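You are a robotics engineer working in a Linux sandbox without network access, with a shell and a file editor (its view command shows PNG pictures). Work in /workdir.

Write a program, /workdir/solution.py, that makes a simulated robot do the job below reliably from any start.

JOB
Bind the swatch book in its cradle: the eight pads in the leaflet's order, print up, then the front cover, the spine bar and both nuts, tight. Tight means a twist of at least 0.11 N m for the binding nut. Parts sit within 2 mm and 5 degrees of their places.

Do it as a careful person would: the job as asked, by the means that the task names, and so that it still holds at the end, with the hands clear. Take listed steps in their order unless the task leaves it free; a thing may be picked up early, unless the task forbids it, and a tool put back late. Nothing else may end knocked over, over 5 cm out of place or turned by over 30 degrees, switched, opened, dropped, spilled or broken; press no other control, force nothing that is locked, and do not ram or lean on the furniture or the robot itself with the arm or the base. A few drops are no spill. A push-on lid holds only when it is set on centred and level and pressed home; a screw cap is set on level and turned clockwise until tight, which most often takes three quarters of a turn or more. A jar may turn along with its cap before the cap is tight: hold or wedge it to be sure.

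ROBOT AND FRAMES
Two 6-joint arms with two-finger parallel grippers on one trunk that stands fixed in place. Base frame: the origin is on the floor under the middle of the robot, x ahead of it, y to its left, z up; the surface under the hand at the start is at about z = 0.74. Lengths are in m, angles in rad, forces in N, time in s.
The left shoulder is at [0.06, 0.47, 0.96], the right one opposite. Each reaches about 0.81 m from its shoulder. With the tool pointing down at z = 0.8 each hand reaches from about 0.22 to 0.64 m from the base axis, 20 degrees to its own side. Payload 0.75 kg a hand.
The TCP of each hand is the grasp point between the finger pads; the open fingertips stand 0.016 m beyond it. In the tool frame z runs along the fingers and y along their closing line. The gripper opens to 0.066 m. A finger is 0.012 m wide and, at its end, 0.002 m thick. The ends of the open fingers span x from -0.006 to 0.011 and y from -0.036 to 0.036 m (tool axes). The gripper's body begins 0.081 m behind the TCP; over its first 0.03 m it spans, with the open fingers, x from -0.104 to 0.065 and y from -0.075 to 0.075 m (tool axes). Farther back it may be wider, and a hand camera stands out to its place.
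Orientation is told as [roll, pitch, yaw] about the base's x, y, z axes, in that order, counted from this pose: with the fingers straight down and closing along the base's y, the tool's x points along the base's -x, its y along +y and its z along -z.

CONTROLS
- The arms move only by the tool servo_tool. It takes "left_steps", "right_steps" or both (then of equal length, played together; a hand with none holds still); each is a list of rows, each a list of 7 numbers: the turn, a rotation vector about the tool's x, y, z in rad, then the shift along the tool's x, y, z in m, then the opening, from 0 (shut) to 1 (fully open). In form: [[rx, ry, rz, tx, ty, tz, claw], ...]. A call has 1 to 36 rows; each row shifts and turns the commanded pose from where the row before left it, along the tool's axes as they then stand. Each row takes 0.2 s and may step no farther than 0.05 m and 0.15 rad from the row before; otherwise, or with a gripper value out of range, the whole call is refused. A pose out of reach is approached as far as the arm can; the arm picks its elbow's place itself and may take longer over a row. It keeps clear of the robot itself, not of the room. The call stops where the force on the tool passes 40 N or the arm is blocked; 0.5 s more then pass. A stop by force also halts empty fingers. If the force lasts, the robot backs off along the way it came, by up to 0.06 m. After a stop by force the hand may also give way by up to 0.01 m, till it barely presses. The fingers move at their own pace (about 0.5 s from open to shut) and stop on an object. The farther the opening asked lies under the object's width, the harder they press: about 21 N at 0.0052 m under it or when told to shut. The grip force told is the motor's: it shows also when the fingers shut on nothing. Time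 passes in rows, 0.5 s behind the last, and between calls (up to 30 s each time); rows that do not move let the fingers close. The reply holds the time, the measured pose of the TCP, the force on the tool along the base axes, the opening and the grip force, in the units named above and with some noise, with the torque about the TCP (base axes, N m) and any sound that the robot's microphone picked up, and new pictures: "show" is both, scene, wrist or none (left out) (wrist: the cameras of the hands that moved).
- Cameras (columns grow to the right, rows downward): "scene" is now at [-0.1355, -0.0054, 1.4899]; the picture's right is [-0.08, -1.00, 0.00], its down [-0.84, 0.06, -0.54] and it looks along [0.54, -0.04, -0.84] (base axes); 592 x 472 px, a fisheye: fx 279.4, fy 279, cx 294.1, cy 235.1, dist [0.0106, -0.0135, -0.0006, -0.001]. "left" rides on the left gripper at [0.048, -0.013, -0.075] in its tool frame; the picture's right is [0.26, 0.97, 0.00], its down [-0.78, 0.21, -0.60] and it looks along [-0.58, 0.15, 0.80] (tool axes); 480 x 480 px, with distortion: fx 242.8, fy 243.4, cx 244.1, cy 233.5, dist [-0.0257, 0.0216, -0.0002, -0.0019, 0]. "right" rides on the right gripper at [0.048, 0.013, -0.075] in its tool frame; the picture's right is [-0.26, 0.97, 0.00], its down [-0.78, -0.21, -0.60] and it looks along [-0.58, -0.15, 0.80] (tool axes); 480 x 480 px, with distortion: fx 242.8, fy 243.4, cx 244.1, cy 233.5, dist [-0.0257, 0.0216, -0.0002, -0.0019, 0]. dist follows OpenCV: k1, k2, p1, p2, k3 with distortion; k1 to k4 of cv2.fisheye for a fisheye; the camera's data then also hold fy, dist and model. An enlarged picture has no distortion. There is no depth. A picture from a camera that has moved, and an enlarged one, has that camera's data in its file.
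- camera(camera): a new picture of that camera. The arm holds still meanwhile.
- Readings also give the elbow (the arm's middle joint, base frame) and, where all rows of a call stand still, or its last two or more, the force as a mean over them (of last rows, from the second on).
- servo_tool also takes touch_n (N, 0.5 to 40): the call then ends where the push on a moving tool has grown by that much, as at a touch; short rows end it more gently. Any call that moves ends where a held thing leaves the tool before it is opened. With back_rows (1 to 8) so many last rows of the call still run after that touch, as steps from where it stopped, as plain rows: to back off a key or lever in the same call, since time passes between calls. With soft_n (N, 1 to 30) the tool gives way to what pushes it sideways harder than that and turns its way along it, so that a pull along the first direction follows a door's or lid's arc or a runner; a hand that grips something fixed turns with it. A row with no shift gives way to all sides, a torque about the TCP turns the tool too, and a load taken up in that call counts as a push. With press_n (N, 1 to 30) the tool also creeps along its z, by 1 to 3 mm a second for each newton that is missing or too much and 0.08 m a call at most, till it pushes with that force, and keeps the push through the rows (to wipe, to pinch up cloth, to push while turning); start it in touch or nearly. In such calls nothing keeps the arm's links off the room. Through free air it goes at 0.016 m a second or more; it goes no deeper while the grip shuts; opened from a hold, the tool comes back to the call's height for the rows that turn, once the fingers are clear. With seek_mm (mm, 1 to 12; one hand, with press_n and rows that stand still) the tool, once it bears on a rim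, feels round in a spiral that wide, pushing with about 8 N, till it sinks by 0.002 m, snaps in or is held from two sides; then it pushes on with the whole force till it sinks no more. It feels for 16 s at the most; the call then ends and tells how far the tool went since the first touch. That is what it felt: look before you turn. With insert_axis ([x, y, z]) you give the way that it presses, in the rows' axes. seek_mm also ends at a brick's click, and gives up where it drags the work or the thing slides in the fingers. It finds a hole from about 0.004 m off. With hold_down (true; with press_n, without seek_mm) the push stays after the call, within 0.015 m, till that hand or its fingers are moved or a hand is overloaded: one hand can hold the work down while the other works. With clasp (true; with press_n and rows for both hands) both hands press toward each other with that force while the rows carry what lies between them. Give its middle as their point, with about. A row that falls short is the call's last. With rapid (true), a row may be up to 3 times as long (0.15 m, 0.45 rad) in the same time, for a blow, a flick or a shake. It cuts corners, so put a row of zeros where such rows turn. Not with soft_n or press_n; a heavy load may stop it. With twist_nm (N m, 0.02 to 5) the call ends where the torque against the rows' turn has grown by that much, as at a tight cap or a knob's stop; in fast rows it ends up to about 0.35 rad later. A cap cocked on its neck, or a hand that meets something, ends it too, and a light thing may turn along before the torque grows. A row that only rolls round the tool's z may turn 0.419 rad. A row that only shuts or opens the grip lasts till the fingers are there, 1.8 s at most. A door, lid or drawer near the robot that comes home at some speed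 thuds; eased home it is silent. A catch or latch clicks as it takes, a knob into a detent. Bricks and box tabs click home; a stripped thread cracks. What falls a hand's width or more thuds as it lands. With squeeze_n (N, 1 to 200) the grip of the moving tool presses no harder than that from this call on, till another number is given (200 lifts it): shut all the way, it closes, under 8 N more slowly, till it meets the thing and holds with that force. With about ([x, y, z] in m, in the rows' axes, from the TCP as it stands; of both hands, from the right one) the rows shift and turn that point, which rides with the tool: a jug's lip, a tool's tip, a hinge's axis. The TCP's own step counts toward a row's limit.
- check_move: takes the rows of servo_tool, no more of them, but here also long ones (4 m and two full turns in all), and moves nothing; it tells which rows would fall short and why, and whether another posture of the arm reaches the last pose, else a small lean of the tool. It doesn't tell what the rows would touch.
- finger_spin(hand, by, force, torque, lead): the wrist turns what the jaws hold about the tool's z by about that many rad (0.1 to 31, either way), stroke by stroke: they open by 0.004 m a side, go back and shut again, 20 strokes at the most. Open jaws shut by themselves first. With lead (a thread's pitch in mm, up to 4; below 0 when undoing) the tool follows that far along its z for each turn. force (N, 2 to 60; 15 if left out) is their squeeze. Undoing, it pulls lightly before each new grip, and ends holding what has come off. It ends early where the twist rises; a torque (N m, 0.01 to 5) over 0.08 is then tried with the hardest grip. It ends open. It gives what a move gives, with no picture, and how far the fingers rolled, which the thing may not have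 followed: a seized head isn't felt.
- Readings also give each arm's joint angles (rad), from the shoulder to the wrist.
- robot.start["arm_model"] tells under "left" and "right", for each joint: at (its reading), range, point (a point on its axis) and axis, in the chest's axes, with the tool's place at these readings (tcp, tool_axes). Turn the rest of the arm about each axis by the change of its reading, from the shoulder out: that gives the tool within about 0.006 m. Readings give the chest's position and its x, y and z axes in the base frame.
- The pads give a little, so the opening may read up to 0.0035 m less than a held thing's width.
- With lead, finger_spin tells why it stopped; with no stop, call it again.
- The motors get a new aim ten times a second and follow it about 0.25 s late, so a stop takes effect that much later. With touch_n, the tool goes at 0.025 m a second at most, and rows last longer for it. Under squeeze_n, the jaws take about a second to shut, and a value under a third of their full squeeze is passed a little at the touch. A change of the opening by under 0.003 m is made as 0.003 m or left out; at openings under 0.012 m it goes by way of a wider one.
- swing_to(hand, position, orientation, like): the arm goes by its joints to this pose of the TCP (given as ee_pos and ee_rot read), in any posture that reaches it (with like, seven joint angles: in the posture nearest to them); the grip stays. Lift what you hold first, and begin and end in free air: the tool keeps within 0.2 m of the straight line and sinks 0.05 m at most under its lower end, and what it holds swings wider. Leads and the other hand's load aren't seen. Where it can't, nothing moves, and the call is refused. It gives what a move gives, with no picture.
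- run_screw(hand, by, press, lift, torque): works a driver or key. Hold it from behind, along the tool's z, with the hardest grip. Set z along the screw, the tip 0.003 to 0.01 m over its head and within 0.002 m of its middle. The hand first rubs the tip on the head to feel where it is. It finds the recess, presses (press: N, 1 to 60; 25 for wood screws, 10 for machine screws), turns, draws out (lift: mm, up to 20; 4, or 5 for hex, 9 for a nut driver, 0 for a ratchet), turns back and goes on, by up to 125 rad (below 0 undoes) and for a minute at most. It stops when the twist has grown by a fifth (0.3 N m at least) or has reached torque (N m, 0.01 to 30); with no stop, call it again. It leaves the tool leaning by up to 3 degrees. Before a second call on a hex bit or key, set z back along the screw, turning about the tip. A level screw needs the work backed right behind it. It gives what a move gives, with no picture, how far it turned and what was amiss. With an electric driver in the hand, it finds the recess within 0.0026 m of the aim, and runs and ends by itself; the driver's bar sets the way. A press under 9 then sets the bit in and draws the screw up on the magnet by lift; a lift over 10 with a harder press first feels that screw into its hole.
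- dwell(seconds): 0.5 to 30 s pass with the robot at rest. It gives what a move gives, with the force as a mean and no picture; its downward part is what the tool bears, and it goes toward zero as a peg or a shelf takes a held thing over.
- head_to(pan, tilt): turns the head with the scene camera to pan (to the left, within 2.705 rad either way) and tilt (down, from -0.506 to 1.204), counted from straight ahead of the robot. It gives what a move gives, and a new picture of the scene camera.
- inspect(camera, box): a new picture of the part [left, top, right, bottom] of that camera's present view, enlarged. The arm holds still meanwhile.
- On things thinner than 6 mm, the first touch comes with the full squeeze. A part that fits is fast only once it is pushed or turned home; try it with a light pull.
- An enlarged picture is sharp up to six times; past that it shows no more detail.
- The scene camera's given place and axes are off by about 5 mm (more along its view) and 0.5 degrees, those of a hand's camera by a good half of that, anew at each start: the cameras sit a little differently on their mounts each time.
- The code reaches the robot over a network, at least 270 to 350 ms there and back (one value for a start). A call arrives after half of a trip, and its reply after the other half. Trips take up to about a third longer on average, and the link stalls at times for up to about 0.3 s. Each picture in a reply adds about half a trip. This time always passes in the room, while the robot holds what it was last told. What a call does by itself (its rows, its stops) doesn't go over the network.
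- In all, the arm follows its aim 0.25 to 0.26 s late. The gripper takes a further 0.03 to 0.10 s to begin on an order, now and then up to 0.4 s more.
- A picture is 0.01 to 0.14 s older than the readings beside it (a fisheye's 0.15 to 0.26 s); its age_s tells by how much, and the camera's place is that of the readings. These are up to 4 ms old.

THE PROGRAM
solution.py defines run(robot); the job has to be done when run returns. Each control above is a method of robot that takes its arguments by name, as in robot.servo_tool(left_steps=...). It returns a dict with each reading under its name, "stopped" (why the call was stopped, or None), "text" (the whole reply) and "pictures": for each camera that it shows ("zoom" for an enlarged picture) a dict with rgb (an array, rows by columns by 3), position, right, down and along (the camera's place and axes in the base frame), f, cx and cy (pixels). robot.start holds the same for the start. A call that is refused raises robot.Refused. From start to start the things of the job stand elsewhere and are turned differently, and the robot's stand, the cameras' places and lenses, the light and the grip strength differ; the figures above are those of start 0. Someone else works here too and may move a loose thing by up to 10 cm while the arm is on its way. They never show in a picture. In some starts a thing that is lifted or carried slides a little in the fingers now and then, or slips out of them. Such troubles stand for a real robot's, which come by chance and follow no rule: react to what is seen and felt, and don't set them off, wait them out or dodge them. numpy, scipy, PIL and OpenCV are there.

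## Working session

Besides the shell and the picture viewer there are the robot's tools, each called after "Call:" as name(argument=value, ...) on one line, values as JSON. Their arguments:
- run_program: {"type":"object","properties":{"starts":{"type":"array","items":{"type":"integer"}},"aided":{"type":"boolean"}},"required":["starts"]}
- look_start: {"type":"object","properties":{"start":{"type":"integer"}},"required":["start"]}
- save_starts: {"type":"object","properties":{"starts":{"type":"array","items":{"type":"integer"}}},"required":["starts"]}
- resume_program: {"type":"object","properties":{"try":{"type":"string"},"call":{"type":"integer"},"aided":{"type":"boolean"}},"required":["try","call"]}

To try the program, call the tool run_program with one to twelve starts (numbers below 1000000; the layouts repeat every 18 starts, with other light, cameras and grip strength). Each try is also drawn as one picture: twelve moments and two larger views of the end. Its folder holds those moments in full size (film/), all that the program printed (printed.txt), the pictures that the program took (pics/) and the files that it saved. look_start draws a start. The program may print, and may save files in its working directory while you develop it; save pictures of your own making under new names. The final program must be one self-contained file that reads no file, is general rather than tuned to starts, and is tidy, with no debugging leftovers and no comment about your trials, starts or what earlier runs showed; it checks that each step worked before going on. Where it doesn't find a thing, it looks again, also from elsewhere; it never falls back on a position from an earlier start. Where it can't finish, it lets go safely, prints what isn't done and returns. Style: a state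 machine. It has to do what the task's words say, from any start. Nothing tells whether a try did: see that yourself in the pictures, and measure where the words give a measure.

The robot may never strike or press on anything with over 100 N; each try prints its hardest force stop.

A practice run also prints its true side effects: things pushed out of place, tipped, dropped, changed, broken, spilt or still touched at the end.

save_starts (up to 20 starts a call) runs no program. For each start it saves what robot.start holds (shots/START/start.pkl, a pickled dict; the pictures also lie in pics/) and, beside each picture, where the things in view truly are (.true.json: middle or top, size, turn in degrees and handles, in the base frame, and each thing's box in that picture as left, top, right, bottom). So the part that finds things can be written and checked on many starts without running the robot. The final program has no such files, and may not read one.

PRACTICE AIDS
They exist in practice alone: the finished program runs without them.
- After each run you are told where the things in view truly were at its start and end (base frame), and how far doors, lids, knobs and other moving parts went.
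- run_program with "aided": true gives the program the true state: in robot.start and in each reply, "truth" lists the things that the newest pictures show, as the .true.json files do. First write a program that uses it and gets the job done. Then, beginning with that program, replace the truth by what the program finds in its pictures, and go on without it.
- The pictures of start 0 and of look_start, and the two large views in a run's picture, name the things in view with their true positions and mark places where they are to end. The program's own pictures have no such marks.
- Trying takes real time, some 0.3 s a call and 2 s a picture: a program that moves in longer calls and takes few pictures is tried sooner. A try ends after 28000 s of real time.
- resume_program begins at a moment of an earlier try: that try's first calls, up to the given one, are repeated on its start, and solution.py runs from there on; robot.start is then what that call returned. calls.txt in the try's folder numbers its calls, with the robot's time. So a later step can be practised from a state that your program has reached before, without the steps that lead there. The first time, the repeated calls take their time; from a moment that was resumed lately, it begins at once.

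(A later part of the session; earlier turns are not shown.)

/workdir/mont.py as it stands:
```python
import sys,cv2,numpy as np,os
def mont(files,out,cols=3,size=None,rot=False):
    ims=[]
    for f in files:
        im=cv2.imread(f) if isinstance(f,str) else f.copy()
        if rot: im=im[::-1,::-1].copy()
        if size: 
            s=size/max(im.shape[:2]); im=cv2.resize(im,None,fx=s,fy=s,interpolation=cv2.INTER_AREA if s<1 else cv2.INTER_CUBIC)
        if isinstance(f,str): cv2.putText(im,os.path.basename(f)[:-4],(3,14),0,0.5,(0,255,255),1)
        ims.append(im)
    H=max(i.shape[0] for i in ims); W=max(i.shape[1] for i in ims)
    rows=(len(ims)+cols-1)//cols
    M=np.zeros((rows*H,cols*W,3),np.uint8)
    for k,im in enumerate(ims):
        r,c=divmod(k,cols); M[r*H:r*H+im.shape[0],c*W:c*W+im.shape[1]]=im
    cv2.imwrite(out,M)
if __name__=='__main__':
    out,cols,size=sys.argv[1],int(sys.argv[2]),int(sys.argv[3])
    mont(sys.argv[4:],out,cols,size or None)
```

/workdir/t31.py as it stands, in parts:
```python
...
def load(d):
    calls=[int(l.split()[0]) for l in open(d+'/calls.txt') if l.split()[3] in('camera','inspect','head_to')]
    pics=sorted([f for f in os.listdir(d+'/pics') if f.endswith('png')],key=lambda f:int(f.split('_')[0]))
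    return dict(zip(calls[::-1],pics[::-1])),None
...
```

Call:
run_program(starts=[102,103,104,105])

```text
start 102: the program ran to its end; ended at 2243 s after 967 calls; force stops 0; side effects: none; picture: runs/055_start102/film.png
truly, at the start (base frame, m): purple swatch pad middle [0.462, -0.196, 0.76], turned -90.0 degrees; blue swatch pad middle [0.39, 0.221, 0.76], turned -89.0 degrees; green swatch pad middle [0.558, 0.226, 0.76], turned -89.0 degrees; yellow swatch pad middle [0.294, -0.195, 0.76], turned -90.0 degrees; orange swatch pad middle [0.306, 0.219, 0.76], turned -89.0 degrees; red swatch pad middle [0.546, -0.196, 0.76], turned -90.0 degrees; pink swatch pad middle [0.474, 0.224, 0.76], turned -89.0 degrees; white swatch pad middle [0.378, -0.196, 0.76], turned -90.0 degrees; front cover middle [0.319, 0.029, 0.759], turned -90.0 degrees; spine bar middle [0.404, 0.028, 0.759], turned -90.0 degrees; binding nut middle [0.351, -0.332, 0.746], turned 119.0 degrees; cover rest middle [0.359, 0.029, 0.749], turned -90.0 degrees; pad rest middle [0.432, 0.222, 0.749], turned -89.0 degrees; back cover middle [0.518, 0.04, 0.791], turned -90.0 degrees; pad rest middle [0.42, -0.196, 0.749], turned -90.0 degrees; leaflet middle [0.729, 0.06, 0.873], turned -90.0 degrees
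truly, at the end (base frame, m): red swatch pad middle [0.517, 0.04, 0.792], turned -91.0 degrees; front cover middle [0.518, 0.04, 0.806], turned -90.0 degrees; spine bar middle [0.534, 0.04, 0.809], turned -90.0 degrees; binding nut middle [0.534, -0.011, 0.817], turned 66.0 degrees; binding nut middle [0.534, 0.089, 0.817], turned 132.0 degrees; pad rest middle [0.432, 0.222, 0.749], turned -89.0 degrees; pad rest middle [0.42, -0.196, 0.749], turned -90.0 degrees; yellow t-shirt middle [0.508, 0.708, 0.753], its own corners (two of the hem, then the upper outer ends) [[0.302, 0.842, 0.742], [0.441, 0.543, 0.744], [0.535, 0.583, 0.741], [0.646, 0.928, 0.742]], the middle of its top edge [0.636, 0.637, 0.742], 58% lying open
In pick: the first nut isn't where it was
Tight: first nut, 6.7 turns, 0.36 N m
Tight: second nut, 5.7 turns, 0.23 N m
Tight: first nut again, 5.9 turns, 0.34 N m
The book is bound.

start 103: the program ran to its end; ended at 2118 s after 962 calls; force stops 0; side effects: none; picture: runs/055_start103/film.png
truly, at the start (base frame, m): purple swatch pad middle [0.474, -0.238, 0.76], turned -79.0 degrees; blue swatch pad middle [0.409, 0.245, 0.76], turned -86.0 degrees; green swatch pad middle [0.577, 0.256, 0.76], turned -86.0 degrees; yellow swatch pad middle [0.309, -0.271, 0.76], turned -79.0 degrees; orange swatch pad middle [0.325, 0.24, 0.76], turned -86.0 degrees; red swatch pad middle [0.556, -0.222, 0.76], turned -79.0 degrees; pink swatch pad middle [0.493, 0.251, 0.76], turned -86.0 degrees; white swatch pad middle [0.392, -0.254, 0.76], turned -79.0 degrees; front cover middle [0.324, -0.002, 0.759], turned -107.0 degrees; spine bar middle [0.406, -0.026, 0.759], turned -107.0 degrees; binding nut middle [0.359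, -0.394, 0.746], turned 82.0 degrees; cover rest middle [0.362, -0.013, 0.749], turned -107.0 degrees; pad rest middle [0.433, -0.246, 0.749], turned -79.0 degrees; back cover middle [0.518, -0.01, 0.791], turned -90.0 degrees; pad rest middle [0.451, 0.248, 0.749], turned -86.0 degrees; leaflet middle [0.729, 0.055, 0.873], turned -92.0 degrees
truly, at the end (base frame, m): front cover middle [0.518, -0.01, 0.806], turned -90.0 degrees; spine bar middle [0.534, -0.01, 0.809], turned -90.0 degrees; binding nut middle [0.534, -0.061, 0.817], turned 49.0 degrees; binding nut middle [0.534, 0.039, 0.817], turned -71.0 degrees; pad rest middle [0.433, -0.246, 0.749], turned -79.0 degrees; pad rest middle [0.451, 0.248, 0.749], turned -86.0 degrees; yellow t-shirt middle [0.508, 0.658, 0.753], its own corners (two of the hem, then the upper outer ends) [[0.302, 0.792, 0.742], [0.441, 0.493, 0.744], [0.535, 0.533, 0.741], [0.646, 0.878, 0.742]], the middle of its top edge [0.636, 0.587, 0.742], 58% lying open
Tight: first nut, 6.8 turns, 0.28 N m
Tight: second nut, 6.7 turns, 0.19 N m
Tight: first nut again, 7.1 turns, 0.19 N m
The book is bound.

start 104: the program ran to its end; ended at 2132 s after 953 calls; force stops 0; side effects: none; picture: runs/055_start104/film.png
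truly, at the start (base frame, m): purple swatch pad middle [0.502, -0.206, 0.76], turned -94.0 degrees; blue swatch pad middle [0.395, 0.211, 0.76], turned -105.0 degrees; green swatch pad middle [0.558, 0.168, 0.76], turned -105.0 degrees; yellow swatch pad middle [0.334, -0.193, 0.76], turned -94.0 degrees; orange swatch pad middle [0.314, 0.232, 0.76], turned -105.0 degrees; red swatch pad middle [0.585, -0.212, 0.76], turned -94.0 degrees; pink swatch pad middle [0.477, 0.189, 0.76], turned -105.0 degrees; white swatch pad middle [0.418, -0.199, 0.76], turned -94.0 degrees; front cover middle [0.325, -0.004, 0.759], turned -88.0 degrees; spine bar middle [0.41, -0.001, 0.759], turned -88.0 degrees; binding nut middle [0.394, -0.308, 0.746], turned -145.0 degrees; binding nut middle [0.495, -0.373, 0.746], turned 105.0 degrees; pad rest middle [0.46, -0.202, 0.749], turned -94.0 degrees; cover rest middle [0.365, -0.003, 0.749], turned -88.0 degrees; pad rest middle [0.436, 0.2, 0.749], turned -105.0 degrees; back cover middle [0.518, -0.01, 0.791], turned -90.0 degrees
truly, at the end (base frame, m): front cover middle [0.518, -0.01, 0.806], turned -90.0 degrees; spine bar middle [0.534, -0.01, 0.809], turned -90.0 degrees; binding nut middle [0.534, -0.06, 0.817], turned 163.0 degrees; binding nut middle [0.534, 0.04, 0.817], turned 22.0 degrees; yellow t-shirt middle [0.508, 0.658, 0.753], its own corners (two of the hem, then the upper outer ends) [[0.301, 0.792, 0.742], [0.441, 0.493, 0.744], [0.535, 0.533, 0.741], [0.646, 0.878, 0.742]], the middle of its top edge [0.636, 0.587, 0.742], 58% lying open; pad rest middle [0.436, 0.2, 0.749], turned -105.0 degrees; pad rest middle [0.46, -0.202, 0.749], turned -94.0 degrees
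Tight: first nut, 6.5 turns, 0.43 N m
Tight: second nut, 6.7 turns, 0.29 N m
Tight: first nut again, 6.9 turns, 0.37 N m
The book is bound.

start 105: the program ran to its end; ended at 2532 s after 1198 calls; force stops 0; side effects: none; picture: runs/055_start105/film.png
truly, at the start (base frame, m): purple swatch pad middle [0.594, -0.283, 0.76], turned -99.0 degrees; blue swatch pad middle [0.499, 0.198, 0.76], turned -109.0 degrees; green swatch pad middle [0.658, 0.143, 0.76], turned -109.0 degrees; yellow swatch pad middle [0.428, -0.258, 0.76], turned -99.0 degrees; orange swatch pad middle [0.42, 0.225, 0.76], turned -109.0 degrees; red swatch pad middle [0.677, -0.296, 0.76], turned -99.0 degrees; pink swatch pad middle [0.579, 0.17, 0.76], turned -109.0 degrees; white swatch pad middle [0.511, -0.271, 0.76], turned -99.0 degrees; front cover middle [0.429, -0.084, 0.759], turned -88.0 degrees; spine bar middle [0.514, -0.081, 0.759], turned -88.0 degrees; binding nut middle [0.421, -0.416, 0.746], turned 88.0 degrees; cover rest middle [0.469, -0.083, 0.749], turned -88.0 degrees; pad rest middle [0.539, 0.184, 0.749], turned -109.0 degrees; back cover middle [0.618, -0.06, 0.791], turned -90.0 degrees; pad rest middle [0.553, -0.277, 0.749], turned -99.0 degrees
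truly, at the end (base frame, m): green swatch pad middle [0.618, -0.061, 0.777], turned -90.0 degrees; yellow swatch pad middle [0.618, -0.061, 0.782], turned -91.0 degrees; orange swatch pad middle [0.619, -0.061, 0.787], turned -90.0 degrees; red swatch pad middle [0.618, -0.061, 0.792], turned -90.0 degrees; pink swatch pad middle [0.618, -0.061, 0.797], turned -90.0 degrees; white swatch pad middle [0.618, -0.061, 0.802], turned -90.0 degrees; front cover middle [0.618, -0.061, 0.806], turned -90.0 degrees; spine bar middle [0.633, -0.061, 0.809], turned -90.0 degrees; binding nut middle [0.634, -0.011, 0.817], turned 34.0 degrees; binding nut middle [0.634, -0.111, 0.817], turned -25.0 degrees; pad rest middle [0.553, -0.277, 0.749], turned -99.0 degrees; yellow t-shirt middle [0.608, 0.608, 0.753], its own corners (two of the hem, then the upper outer ends) [[0.402, 0.742, 0.742], [0.541, 0.443, 0.744], [0.635, 0.483, 0.741], [0.746, 0.828, 0.742]], the middle of its top edge [0.736, 0.537, 0.742], 58% lying open; pad rest middle [0.534, 0.173, 0.749], turned -110.0 degrees; cover rest middle [0.469, -0.083, 0.749], turned -88.0 degrees
In pick: the first nut isn't where it was
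Tight: first nut, 6.0 turns, 0.26 N m
Tight: second nut, 5.7 turns, 0.36 N m
Tight: first nut again, 5.8 turns, 0.25 N m
The book is bound.
```

```bash
cd /workdir; cmp final.py solution.py && echo same; ls runs/055_start102 runs/055_start102/film; python mont.py tmp/m.jpg 2 900 runs/055_start10{2,3,4,5}/film.png
```

```text
same
runs/055_start102:
calls.txt
film
film.png
pics
printed.txt
solution.py

runs/055_start102/film:
00_0s.png
01_61s.png
02_131s.png
03_218s.png
04_340s.png
05_526s.png
06_808s.png
07_1004s.png
08_1239s.png
09_1527s.png
10_1879s.png
11_2243s.png
```

View /workdir/tmp/m.jpg

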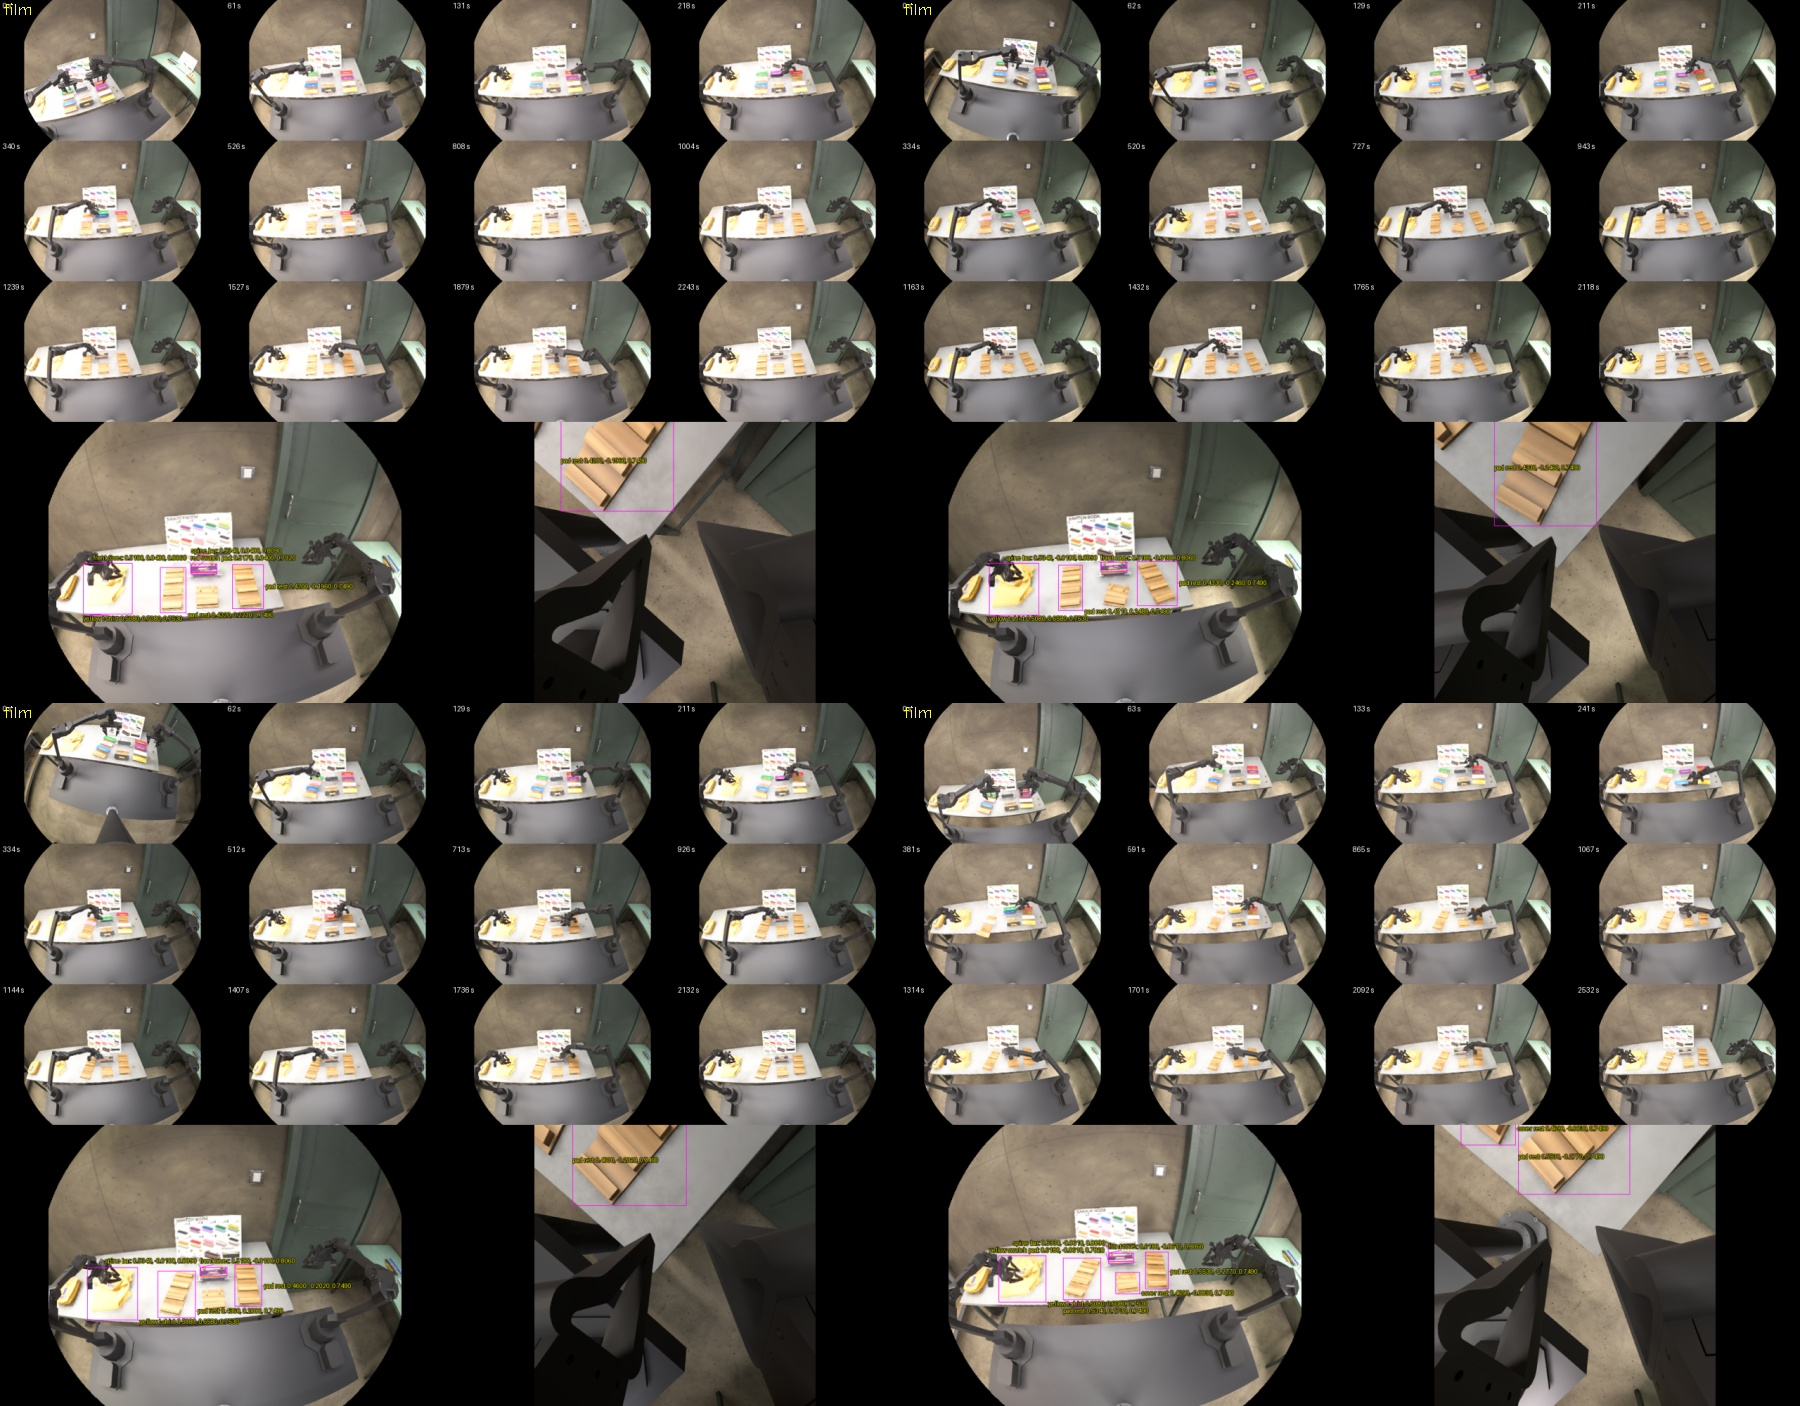

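```bash
cd /workdir && cat > t32.py <<'EOF'
import sys,glob,os,json,cv2,numpy as np
tiles=[]
for d in sys.argv[1:]:
    Z=sorted(glob.glob(d+'/pics/*_zoom.png'),key=lambda f:int(os.path.basename(f).split('_')[0]))
    f=Z[-2]; im=cv2.imread(f); p=json.load(open(f[:-3]+'json'))
    L=np.log(im.astype(float)+10); g=((L[...,1]-L[...,2]>0.35)&(L[...,1]-L[...,0]>0.2)).astype(np.uint8)
    n,_,st,c=cv2.connectedComponentsWithStats(cv2.dilate(g,np.ones((3,9)))); k=1+np.argmax(st[1:,2]*(st[1:,3]<40)); u,v=c[k].astype(int)
    im=cv2.copyMakeBorder(im,150,150,150,150,cv2.BORDER_CONSTANT); t=cv2.resize(im[v+150-100:v+150+50,u+150-125:u+150+125],None,fx=2,fy=2,interpolation=cv2.INTER_CUBIC)
    cv2.putText(t,d[9:],(5,20),0,0.7,(0,255,255),2); tiles.append(t)
while len(tiles)%4: tiles.append(0*tiles[0])
cv2.imwrite('tmp/stacks.jpg',np.vstack([np.hstack(tiles[i:i+4]) for i in range(0,len(tiles),4)]))
EOF
python t32.py runs/055_start10{2,3,4,5}; for s in 102 105; do ls runs/055_start$s/pics | grep zoom.png | sort -n | tail -6 | tr '\n' ' '; done; python mont.py tmp/m.jpg 4 450 $(for s in 102 105; do ls runs/055_start$s/pics/*zoom.png | sort -t/ -k4 -n | tail -4 | sed -n '1p;4p'; done)
```

```text
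407_zoom.png 408_zoom.png 410_zoom.png 416_zoom.png 417_zoom.png 418_zoom.png 464_zoom.png 465_zoom.png 466_zoom.png 473_zoom.png 474_zoom.png 475_zoom.png 
```

View /workdir/tmp/stacks.jpg

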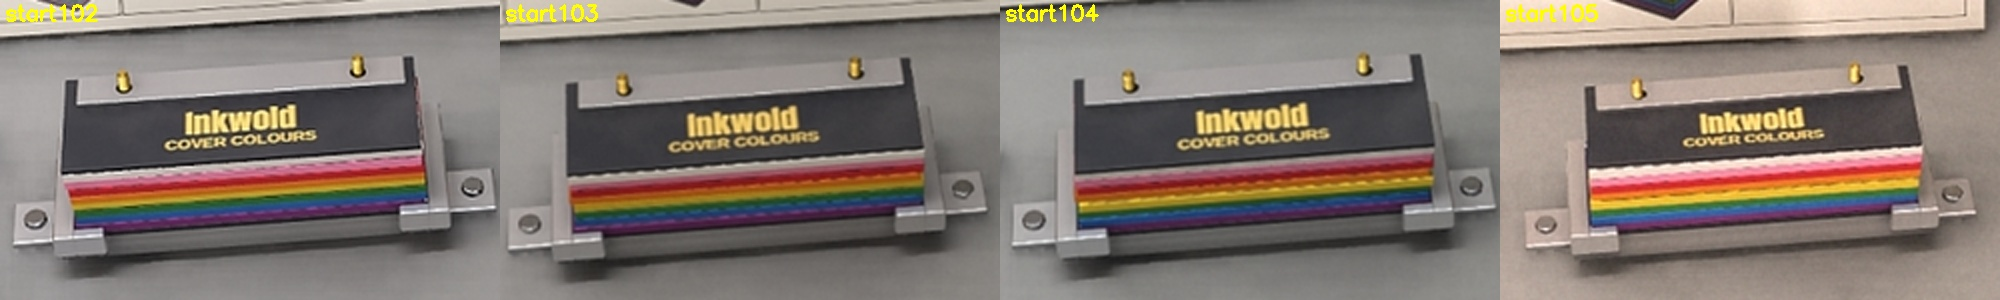

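View /workdir/tmp/m.jpg

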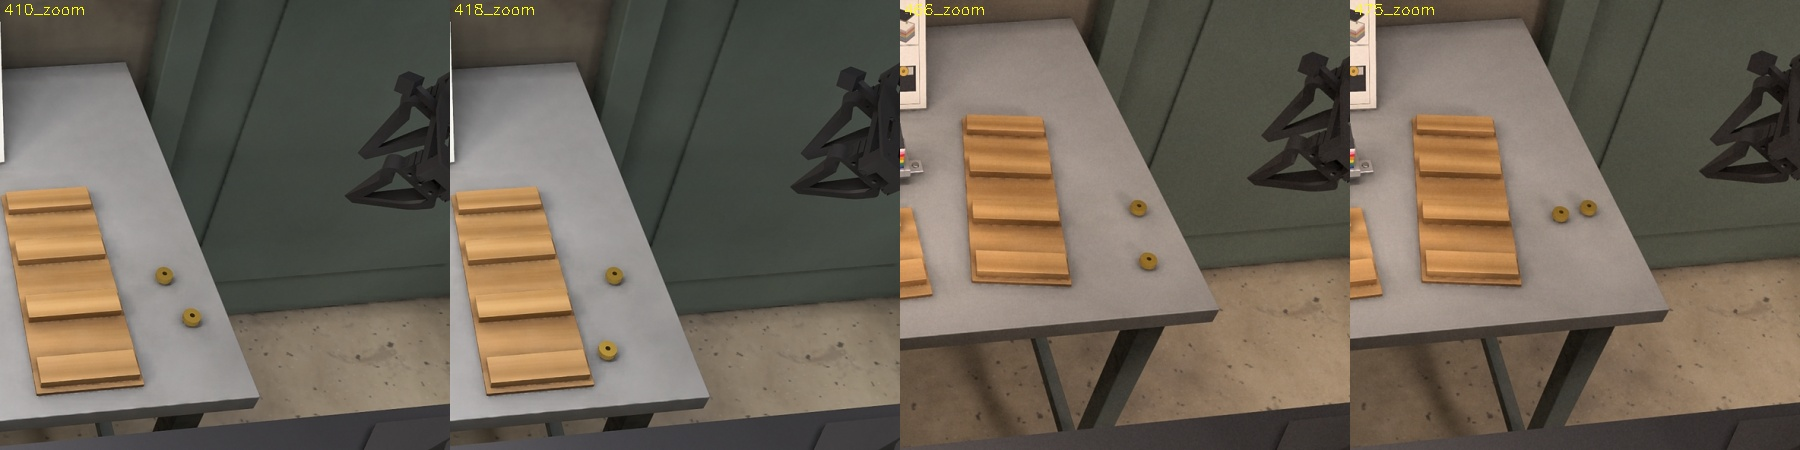

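Call:
run_program(starts=[106,107,108,109,110,111,112,113])

```text
start 106: the program ran to its end; ended at 190 s after 100 calls; force stops 0; side effects: none; picture: runs/056_start106/film.png
truly, at the start (base frame, m): purple swatch pad middle [0.553, -0.133, 0.76], turned -93.0 degrees; blue swatch pad middle [0.448, 0.33, 0.76], turned -85.0 degrees; green swatch pad middle [0.616, 0.345, 0.76], turned -85.0 degrees; yellow swatch pad middle [0.386, -0.125, 0.76], turned -93.0 degrees; orange swatch pad middle [0.364, 0.322, 0.76], turned -85.0 degrees; red swatch pad middle [0.637, -0.137, 0.76], turned -93.0 degrees; pink swatch pad middle [0.532, 0.337, 0.76], turned -85.0 degrees; white swatch pad middle [0.47, -0.129, 0.76], turned -93.0 degrees; front cover middle [0.397, 0.055, 0.759], turned -57.0 degrees; spine bar middle [0.468, 0.101, 0.759], turned -57.0 degrees; binding nut middle [0.446, -0.282, 0.746], turned -138.0 degrees; binding nut middle [0.644, -0.261, 0.746], turned 53.0 degrees; cover rest middle [0.43, 0.077, 0.749], turned -57.0 degrees; back cover middle [0.568, 0.09, 0.791], turned -90.0 degrees; pad rest middle [0.512, -0.131, 0.749], turned -93.0 degrees; pad rest middle [0.49, 0.334, 0.749], turned -85.0 degrees
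truly, at the end (base frame, m): purple swatch pad middle [0.553, -0.133, 0.76], turned -93.0 degrees; blue swatch pad middle [0.448, 0.33, 0.76], turned -85.0 degrees; green swatch pad middle [0.616, 0.345, 0.76], turned -85.0 degrees; yellow swatch pad middle [0.386, -0.125, 0.76], turned -93.0 degrees; orange swatch pad middle [0.364, 0.322, 0.76], turned -85.0 degrees; red swatch pad middle [0.637, -0.137, 0.76], turned -93.0 degrees; pink swatch pad middle [0.532, 0.337, 0.76], turned -85.0 degrees; white swatch pad middle [0.47, -0.129, 0.76], turned -93.0 degrees; front cover middle [0.397, 0.055, 0.759], turned -57.0 degrees; spine bar middle [0.468, 0.101, 0.759], turned -57.0 degrees; binding nut middle [0.446, -0.282, 0.746], turned -138.0 degrees; binding nut middle [0.644, -0.261, 0.746], turned 53.0 degrees; pad rest middle [0.49, 0.334, 0.749], turned -85.0 degrees; pad rest middle [0.512, -0.131, 0.749], turned -93.0 degrees; yellow t-shirt middle [0.558, 0.758, 0.753], its own corners (two of the hem, then the upper outer ends) [[0.352, 0.892, 0.742], [0.491, 0.593, 0.744], [0.585, 0.633, 0.741], [0.696, 0.978, 0.742]], the middle of its top edge [0.686, 0.687, 0.742], 58% lying open; cover rest middle [0.43, 0.077, 0.749], turned -57.0 degrees
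In survey: not found: pink
In survey: not found: pink
In survey: not found: pink
In survey: not found: pink
In survey: not found: pink
In survey: not found: pink
In survey: not found: pink
In survey: not found: pink
Not done: purple, blue, green, yellow, orange, red, pink, white, cover, bar, first nut, second nut, first nut again

start 107: the program ran to its end; ended at 2102 s after 932 calls; force stops 0; side effects: none; picture: runs/056_start107/film.png
truly, at the start (base frame, m): purple swatch pad middle [0.467, -0.232, 0.76], turned -84.0 degrees; blue swatch pad middle [0.408, 0.186, 0.76], turned -82.0 degrees; green swatch pad middle [0.575, 0.21, 0.76], turned -82.0 degrees; yellow swatch pad middle [0.3, -0.249, 0.76], turned -84.0 degrees; orange swatch pad middle [0.325, 0.174, 0.76], turned -82.0 degrees; red swatch pad middle [0.551, -0.224, 0.76], turned -84.0 degrees; pink swatch pad middle [0.492, 0.198, 0.76], turned -82.0 degrees; white swatch pad middle [0.383, -0.24, 0.76], turned -84.0 degrees; front cover middle [0.347, -0.037, 0.759], turned -75.0 degrees; spine bar middle [0.429, -0.015, 0.759], turned -75.0 degrees; binding nut middle [0.442, -0.365, 0.746], turned 67.0 degrees; binding nut middle [0.51, -0.39, 0.746], turned 92.0 degrees; cover rest middle [0.385, -0.027, 0.749], turned -75.0 degrees; pad rest middle [0.425, -0.236, 0.749], turned -84.0 degrees; pad rest middle [0.45, 0.192, 0.749], turned -82.0 degrees; back cover middle [0.518, -0.01, 0.791], turned -90.0 degrees
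truly, at the end (base frame, m): orange swatch pad middle [0.517, -0.01, 0.787], turned -90.0 degrees; front cover middle [0.518, -0.01, 0.806], turned -90.0 degrees; spine bar middle [0.534, -0.01, 0.809], turned -90.0 degrees; binding nut middle [0.534, 0.039, 0.817], turned -25.0 degrees; binding nut middle [0.534, -0.061, 0.817], turned 31.0 degrees; pad rest middle [0.425, -0.236, 0.749], turned -84.0 degrees; yellow t-shirt middle [0.508, 0.658, 0.753], its own corners (two of the hem, then the upper outer ends) [[0.302, 0.792, 0.742], [0.441, 0.493, 0.744], [0.535, 0.533, 0.741], [0.646, 0.878, 0.742]], the middle of its top edge [0.636, 0.587, 0.742], 58% lying open; pad rest middle [0.45, 0.192, 0.749], turned -82.0 degrees
Tight: first nut, 6.7 turns, 0.37 N m
Tight: second nut, 6.7 turns, 0.21 N m
Tight: first nut again, 6.9 turns, 0.35 N m
The book is bound.

start 108: the program ran to its end; ended at 2056 s after 933 calls; force stops 0; side effects: none; picture: runs/056_start108/film.png
truly, at the start (base frame, m): purple swatch pad middle [0.484, -0.3, 0.76], turned -98.0 degrees; blue swatch pad middle [0.4, 0.081, 0.76], turned -84.0 degrees; green swatch pad middle [0.566, 0.1, 0.76], turned -84.0 degrees; yellow swatch pad middle [0.317, -0.278, 0.76], turned -98.0 degrees; orange swatch pad middle [0.316, 0.071, 0.76], turned -84.0 degrees; red swatch pad middle [0.567, -0.312, 0.76], turned -98.0 degrees; pink swatch pad middle [0.483, 0.09, 0.76], turned -84.0 degrees; white swatch pad middle [0.401, -0.289, 0.76], turned -98.0 degrees; front cover middle [0.322, -0.103, 0.759], turned -90.0 degrees; spine bar middle [0.407, -0.103, 0.759], turned -90.0 degrees; binding nut middle [0.48, -0.482, 0.746], turned -128.0 degrees; binding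 nut middle [0.44, -0.435, 0.746], turned -95.0 degrees; cover rest middle [0.362, -0.103, 0.749], turned -90.0 degrees; pad rest middle [0.441, 0.085, 0.749], turned -84.0 degrees; back cover middle [0.518, -0.11, 0.791], turned -90.0 degrees; pad rest middle [0.442, -0.295, 0.749], turned -98.0 degrees
truly, at the end (base frame, m): purple swatch pad middle [0.518, -0.11, 0.767], turned -90.0 degrees; blue swatch pad middle [0.519, -0.11, 0.772], turned -90.0 degrees; green swatch pad middle [0.518, -0.111, 0.777], turned -90.0 degrees; yellow swatch pad middle [0.518, -0.11, 0.782], turned -90.0 degrees; orange swatch pad middle [0.518, -0.11, 0.787], turned -90.0 degrees; red swatch pad middle [0.518, -0.111, 0.792], turned -90.0 degrees; pink swatch pad middle [0.518, -0.11, 0.797], turned -90.0 degrees; white swatch pad middle [0.518, -0.109, 0.802], turned -90.0 degrees; front cover middle [0.518, -0.109, 0.806], turned -90.0 degrees; spine bar middle [0.533, -0.11, 0.809], turned -90.0 degrees; binding nut middle [0.534, -0.16, 0.817], turned 179.0 degrees; binding nut middle [0.534, -0.06, 0.817], turned -143.0 degrees; pad rest middle [0.442, -0.295, 0.749], turned -98.0 degrees; yellow t-shirt middle [0.508, 0.558, 0.753], its own corners (two of the hem, then the upper outer ends) [[0.302, 0.692, 0.742], [0.441, 0.393, 0.744], [0.535, 0.433, 0.741], [0.646, 0.778, 0.742]], the middle of its top edge [0.636, 0.487, 0.742], 58% lying open; cover rest middle [0.362, -0.103, 0.749], turned -90.0 degrees; back cover middle [0.518, -0.11, 0.79], turned -90.0 degrees
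Tight: first nut, 6.5 turns, 0.32 N m
Tight: second nut, 6.7 turns, 0.29 N m
Tight: first nut again, 6.9 turns, 0.28 N m
The book is bound.

start 109: the program ran to its end; ended at 2163 s after 952 calls; force stops 0; side effects: none; picture: runs/056_start109/film.png
truly, at the start (base frame, m): purple swatch pad middle [0.478, -0.189, 0.76], turned -93.0 degrees; blue swatch pad middle [0.421, 0.241, 0.76], turned -83.0 degrees; green swatch pad middle [0.587, 0.262, 0.76], turned -83.0 degrees; yellow swatch pad middle [0.31, -0.179, 0.76], turned -93.0 degrees; orange swatch pad middle [0.337, 0.23, 0.76], turned -83.0 degrees; red swatch pad middle [0.562, -0.193, 0.76], turned -93.0 degrees; pink swatch pad middle [0.504, 0.251, 0.76], turned -83.0 degrees; white swatch pad middle [0.394, -0.184, 0.76], turned -93.0 degrees; front cover middle [0.293, -0.008, 0.759], turned -90.0 degrees; spine bar middle [0.378, -0.008, 0.759], turned -90.0 degrees; binding nut middle [0.58, -0.341, 0.746], turned 101.0 degrees; pad rest middle [0.436, -0.186, 0.749], turned -93.0 degrees; cover rest middle [0.333, -0.008, 0.749], turned -90.0 degrees; back cover middle [0.518, 0.04, 0.791], turned -90.0 degrees; pad rest middle [0.462, 0.246, 0.749], turned -83.0 degrees; leaflet middle [0.741, 0.06, 0.873], turned -90.0 degrees
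truly, at the end (base frame, m): blue swatch pad middle [0.518, 0.04, 0.772], turned -90.0 degrees; pink swatch pad middle [0.519, 0.04, 0.797], turned -90.0 degrees; white swatch pad middle [0.518, 0.039, 0.802], turned -90.0 degrees; front cover middle [0.518, 0.04, 0.806], turned -90.0 degrees; spine bar middle [0.534, 0.04, 0.809], turned -90.0 degrees; binding nut middle [0.534, -0.011, 0.817], turned 50.0 degrees; binding nut middle [0.534, 0.089, 0.817], turned 26.0 degrees; pad rest middle [0.462, 0.246, 0.749], turned -83.0 degrees; pad rest middle [0.436, -0.186, 0.749], turned -93.0 degrees; yellow t-shirt middle [0.508, 0.708, 0.753], its own corners (two of the hem, then the upper outer ends) [[0.302, 0.842, 0.742], [0.441, 0.543, 0.744], [0.535, 0.583, 0.741], [0.646, 0.928, 0.742]], the middle of its top edge [0.636, 0.637, 0.742], 58% lying open
Tight: first nut, 6.7 turns, 0.21 N m
Tight: second nut, 6.0 turns, 0.21 N m
Tight: first nut again, 6.4 turns, 0.25 N m
The book is bound.

start 110: the program ran to its end; ended at 2383 s after 1085 calls; force stops 0; side effects: none; picture: runs/056_start110/film.png
truly, at the start (base frame, m): purple swatch pad middle [0.539, -0.192, 0.76], turned -83.0 degrees; blue swatch pad middle [0.46, 0.294, 0.76], turned -85.0 degrees; green swatch pad middle [0.627, 0.307, 0.76], turned -85.0 degrees; yellow swatch pad middle [0.372, -0.212, 0.76], turned -83.0 degrees; orange swatch pad middle [0.376, 0.287, 0.76], turned -85.0 degrees; red swatch pad middle [0.622, -0.183, 0.76], turned -83.0 degrees; pink swatch pad middle [0.543, 0.3, 0.76], turned -85.0 degrees; white swatch pad middle [0.455, -0.202, 0.76], turned -83.0 degrees; front cover middle [0.398, 0.113, 0.759], turned -105.0 degrees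; spine bar middle [0.48, 0.091, 0.759], turned -105.0 degrees; binding nut middle [0.483, -0.313, 0.746], turned 104.0 degrees; binding nut middle [0.582, -0.341, 0.746], turned 117.0 degrees; pad rest middle [0.497, -0.197, 0.749], turned -83.0 degrees; cover rest middle [0.437, 0.103, 0.749], turned -105.0 degrees; pad rest middle [0.502, 0.297, 0.749], turned -85.0 degrees; back cover middle [0.568, 0.04, 0.791], turned -90.0 degrees
truly, at the end (base frame, m): front cover middle [0.568, 0.04, 0.806], turned -91.0 degrees; spine bar middle [0.583, 0.04, 0.809], turned -91.0 degrees; binding nut middle [0.584, 0.09, 0.817], turned 80.0 degrees; binding nut middle [0.584, -0.01, 0.817], turned 72.0 degrees; pad rest middle [0.502, 0.297, 0.749], turned -85.0 degrees; pad rest middle [0.497, -0.197, 0.749], turned -83.0 degrees; yellow t-shirt middle [0.558, 0.708, 0.753], its own corners (two of the hem, then the upper outer ends) [[0.352, 0.842, 0.742], [0.491, 0.543, 0.744], [0.585, 0.583, 0.741], [0.696, 0.928, 0.742]], the middle of its top edge [0.686, 0.637, 0.742], 58% lying open; cover rest middle [0.437, 0.103, 0.749], turned -105.0 degrees
Tight: first nut, 6.7 turns, 0.33 N m
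Tight: second nut, 6.5 turns, 0.17 N m
Tight: first nut again, 6.8 turns, 0.27 N m
The book is bound.

start 111: the program ran to its end; ended at 2346 s after 1089 calls; force stops 0; side effects: none; picture: runs/056_start111/film.png
truly, at the start (base frame, m): purple swatch pad middle [0.573, -0.142, 0.76], turned -84.0 degrees; blue swatch pad middle [0.506, 0.298, 0.76], turned -67.0 degrees; green swatch pad middle [0.661, 0.362, 0.76], turned -67.0 degrees; yellow swatch pad middle [0.406, -0.161, 0.76], turned -84.0 degrees; orange swatch pad middle [0.429, 0.265, 0.76], turned -67.0 degrees; red swatch pad middle [0.656, -0.133, 0.76], turned -84.0 degrees; pink swatch pad middle [0.584, 0.33, 0.76], turned -67.0 degrees; white swatch pad middle [0.489, -0.152, 0.76], turned -84.0 degrees; front cover middle [0.42, 0.072, 0.759], turned -79.0 degrees; spine bar middle [0.504, 0.088, 0.759], turned -79.0 degrees; binding nut middle [0.534, -0.265, 0.746], turned 121.0 degrees; binding nut middle [0.654, -0.258, 0.746], turned -145.0 degrees; cover rest middle [0.46, 0.08, 0.749], turned -79.0 degrees; pad rest middle [0.545, 0.314, 0.749], turned -67.0 degrees; back cover middle [0.618, 0.09, 0.791], turned -90.0 degrees; pad rest middle [0.531, -0.147, 0.749], turned -84.0 degrees
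truly, at the end (base frame, m): front cover middle [0.618, 0.09, 0.806], turned -90.0 degrees; spine bar middle [0.634, 0.09, 0.809], turned -90.0 degrees; binding nut middle [0.634, 0.14, 0.817], turned 94.0 degrees; binding nut middle [0.634, 0.04, 0.817], turned -142.0 degrees; pad rest middle [0.545, 0.314, 0.749], turned -67.0 degrees; pad rest middle [0.529, -0.138, 0.749], turned -83.0 degrees; yellow t-shirt middle [0.608, 0.758, 0.753], its own corners (two of the hem, then the upper outer ends) [[0.402, 0.892, 0.742], [0.541, 0.593, 0.744], [0.635, 0.633, 0.741], [0.746, 0.978, 0.742]], the middle of its top edge [0.736, 0.687, 0.742], 58% lying open
Tight: first nut, 5.6 turns, 0.25 N m
Tight: second nut, 6.0 turns, 0.22 N m
Tight: first nut again, 6.2 turns, 0.29 N m
The book is bound.

start 112: the program ran to its end; ended at 2190 s after 1015 calls; force stops 0; side effects: none; picture: runs/056_start112/film.png
truly, at the start (base frame, m): purple swatch pad middle [0.547, -0.301, 0.76], turned -90.0 degrees; blue swatch pad middle [0.48, 0.133, 0.76], turned -93.0 degrees; green swatch pad middle [0.648, 0.125, 0.76], turned -93.0 degrees; yellow swatch pad middle [0.379, -0.302, 0.76], turned -90.0 degrees; orange swatch pad middle [0.397, 0.137, 0.76], turned -93.0 degrees; red swatch pad middle [0.631, -0.3, 0.76], turned -90.0 degrees; pink swatch pad middle [0.564, 0.129, 0.76], turned -93.0 degrees; white swatch pad middle [0.463, -0.301, 0.76], turned -90.0 degrees; front cover middle [0.362, -0.114, 0.759], turned -80.0 degrees; spine bar middle [0.446, -0.099, 0.759], turned -80.0 degrees; binding nut middle [0.405, -0.411, 0.746], turned 97.0 degrees; binding nut middle [0.548, -0.411, 0.746], turned 74.0 degrees; cover rest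 middle [0.401, -0.107, 0.749], turned -80.0 degrees; pad rest middle [0.522, 0.131, 0.749], turned -93.0 degrees; back cover middle [0.568, -0.06, 0.791], turned -90.0 degrees; pad rest middle [0.505, -0.301, 0.749], turned -90.0 degrees
truly, at the end (base frame, m): blue swatch pad middle [0.567, -0.059, 0.772], turned -90.0 degrees; green swatch pad middle [0.568, -0.059, 0.777], turned -90.0 degrees; yellow swatch pad middle [0.568, -0.059, 0.782], turned -90.0 degrees; orange swatch pad middle [0.568, -0.059, 0.787], turned -90.0 degrees; red swatch pad middle [0.569, -0.059, 0.792], turned -90.0 degrees; pink swatch pad middle [0.568, -0.059, 0.797], turned -90.0 degrees; white swatch pad middle [0.568, -0.059, 0.802], turned -90.0 degrees; front cover middle [0.569, -0.059, 0.806], turned -90.0 degrees; spine bar middle [0.584, -0.06, 0.809], turned -90.0 degrees; binding nut middle [0.584, -0.01, 0.817], turned 34.0 degrees; binding nut middle [0.584, -0.11, 0.817], turned 38.0 degrees; pad rest middle [0.505, -0.301, 0.749], turned -90.0 degrees; yellow t-shirt middle [0.558, 0.608, 0.753], its own corners (two of the hem, then the upper outer ends) [[0.351, 0.742, 0.742], [0.491, 0.443, 0.744], [0.585, 0.483, 0.741], [0.696, 0.828, 0.742]], the middle of its top edge [0.686, 0.537, 0.742], 58% lying open; cover rest middle [0.401, -0.107, 0.749], turned -80.0 degrees; pad rest middle [0.522, 0.131, 0.749], turned -93.0 degrees
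In pick: the first nut isn't where it was
Tight: first nut, 6.6 turns, 0.30 N m
Tight: second nut, 6.7 turns, 0.20 N m
Tight: first nut again, 6.9 turns, 0.22 N m
The book is bound.

start 113: the program ran to its end; ended at 2125 s after 969 calls; force stops 0; side effects: none; picture: runs/056_start113/film.png
truly, at the start (base frame, m): purple swatch pad middle [0.54, -0.221, 0.76], turned -82.0 degrees; blue swatch pad middle [0.455, 0.221, 0.76], turned -94.0 degrees; green swatch pad middle [0.622, 0.209, 0.76], turned -94.0 degrees; yellow swatch pad middle [0.374, -0.245, 0.76], turned -82.0 degrees; orange swatch pad middle [0.371, 0.226, 0.76], turned -94.0 degrees; red swatch pad middle [0.623, -0.209, 0.76], turned -82.0 degrees; pink swatch pad middle [0.538, 0.215, 0.76], turned -94.0 degrees; white swatch pad middle [0.457, -0.233, 0.76], turned -82.0 degrees; front cover middle [0.409, -0.029, 0.759], turned -97.0 degrees; spine bar middle [0.493, -0.039, 0.759], turned -97.0 degrees; binding nut middle [0.411, -0.376, 0.746], turned 95.0 degrees; binding nut middle [0.474, -0.351, 0.746], turned 112.0 degrees; cover rest middle [0.449, -0.034, 0.749], turned -97.0 degrees; pad rest middle [0.498, -0.227, 0.749], turned -82.0 degrees; pad rest middle [0.496, 0.218, 0.749], turned -94.0 degrees; back cover middle [0.568, -0.01, 0.791], turned -90.0 degrees
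truly, at the end (base frame, m): white swatch pad middle [0.567, -0.01, 0.802], turned -90.0 degrees; front cover middle [0.568, -0.011, 0.806], turned -90.0 degrees; spine bar middle [0.584, -0.011, 0.809], turned -90.0 degrees; binding nut middle [0.584, -0.06, 0.817], turned 45.0 degrees; binding nut middle [0.584, 0.04, 0.817], turned 48.0 degrees; pad rest middle [0.497, 0.218, 0.749], turned -94.0 degrees; pad rest middle [0.498, -0.227, 0.749], turned -82.0 degrees; yellow t-shirt middle [0.558, 0.658, 0.753], its own corners (two of the hem, then the upper outer ends) [[0.352, 0.792, 0.742], [0.491, 0.493, 0.744], [0.585, 0.533, 0.741], [0.696, 0.878, 0.742]], the middle of its top edge [0.686, 0.587, 0.742], 58% lying open
Tight: first nut, 5.7 turns, 0.17 N m
Tight: second nut, 5.7 turns, 0.25 N m
Tight: first nut again, 5.9 turns, 0.37 N m
The book is bound.
```

```bash
cd /workdir; cp solution.py final_v8.py; python t32.py runs/056_start1{07,08,09,10,11,12,13}; ls runs/056_start106/pics | grep png | sort -n | head -14 | tr '\n' ' '; python mont.py tmp/m.jpg 4 480 $(ls runs/056_start106/pics/*zoom.png | sort -t/ -k4 -n | head -8)
```

```text
000_left.png 000_right.png 000_scene.png 005_scene.png 006_zoom.png 007_zoom.png 008_zoom.png 009_zoom.png 010_scene.png 011_zoom.png 012_zoom.png 013_zoom.png 014_scene.png 015_zoom.png 
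```

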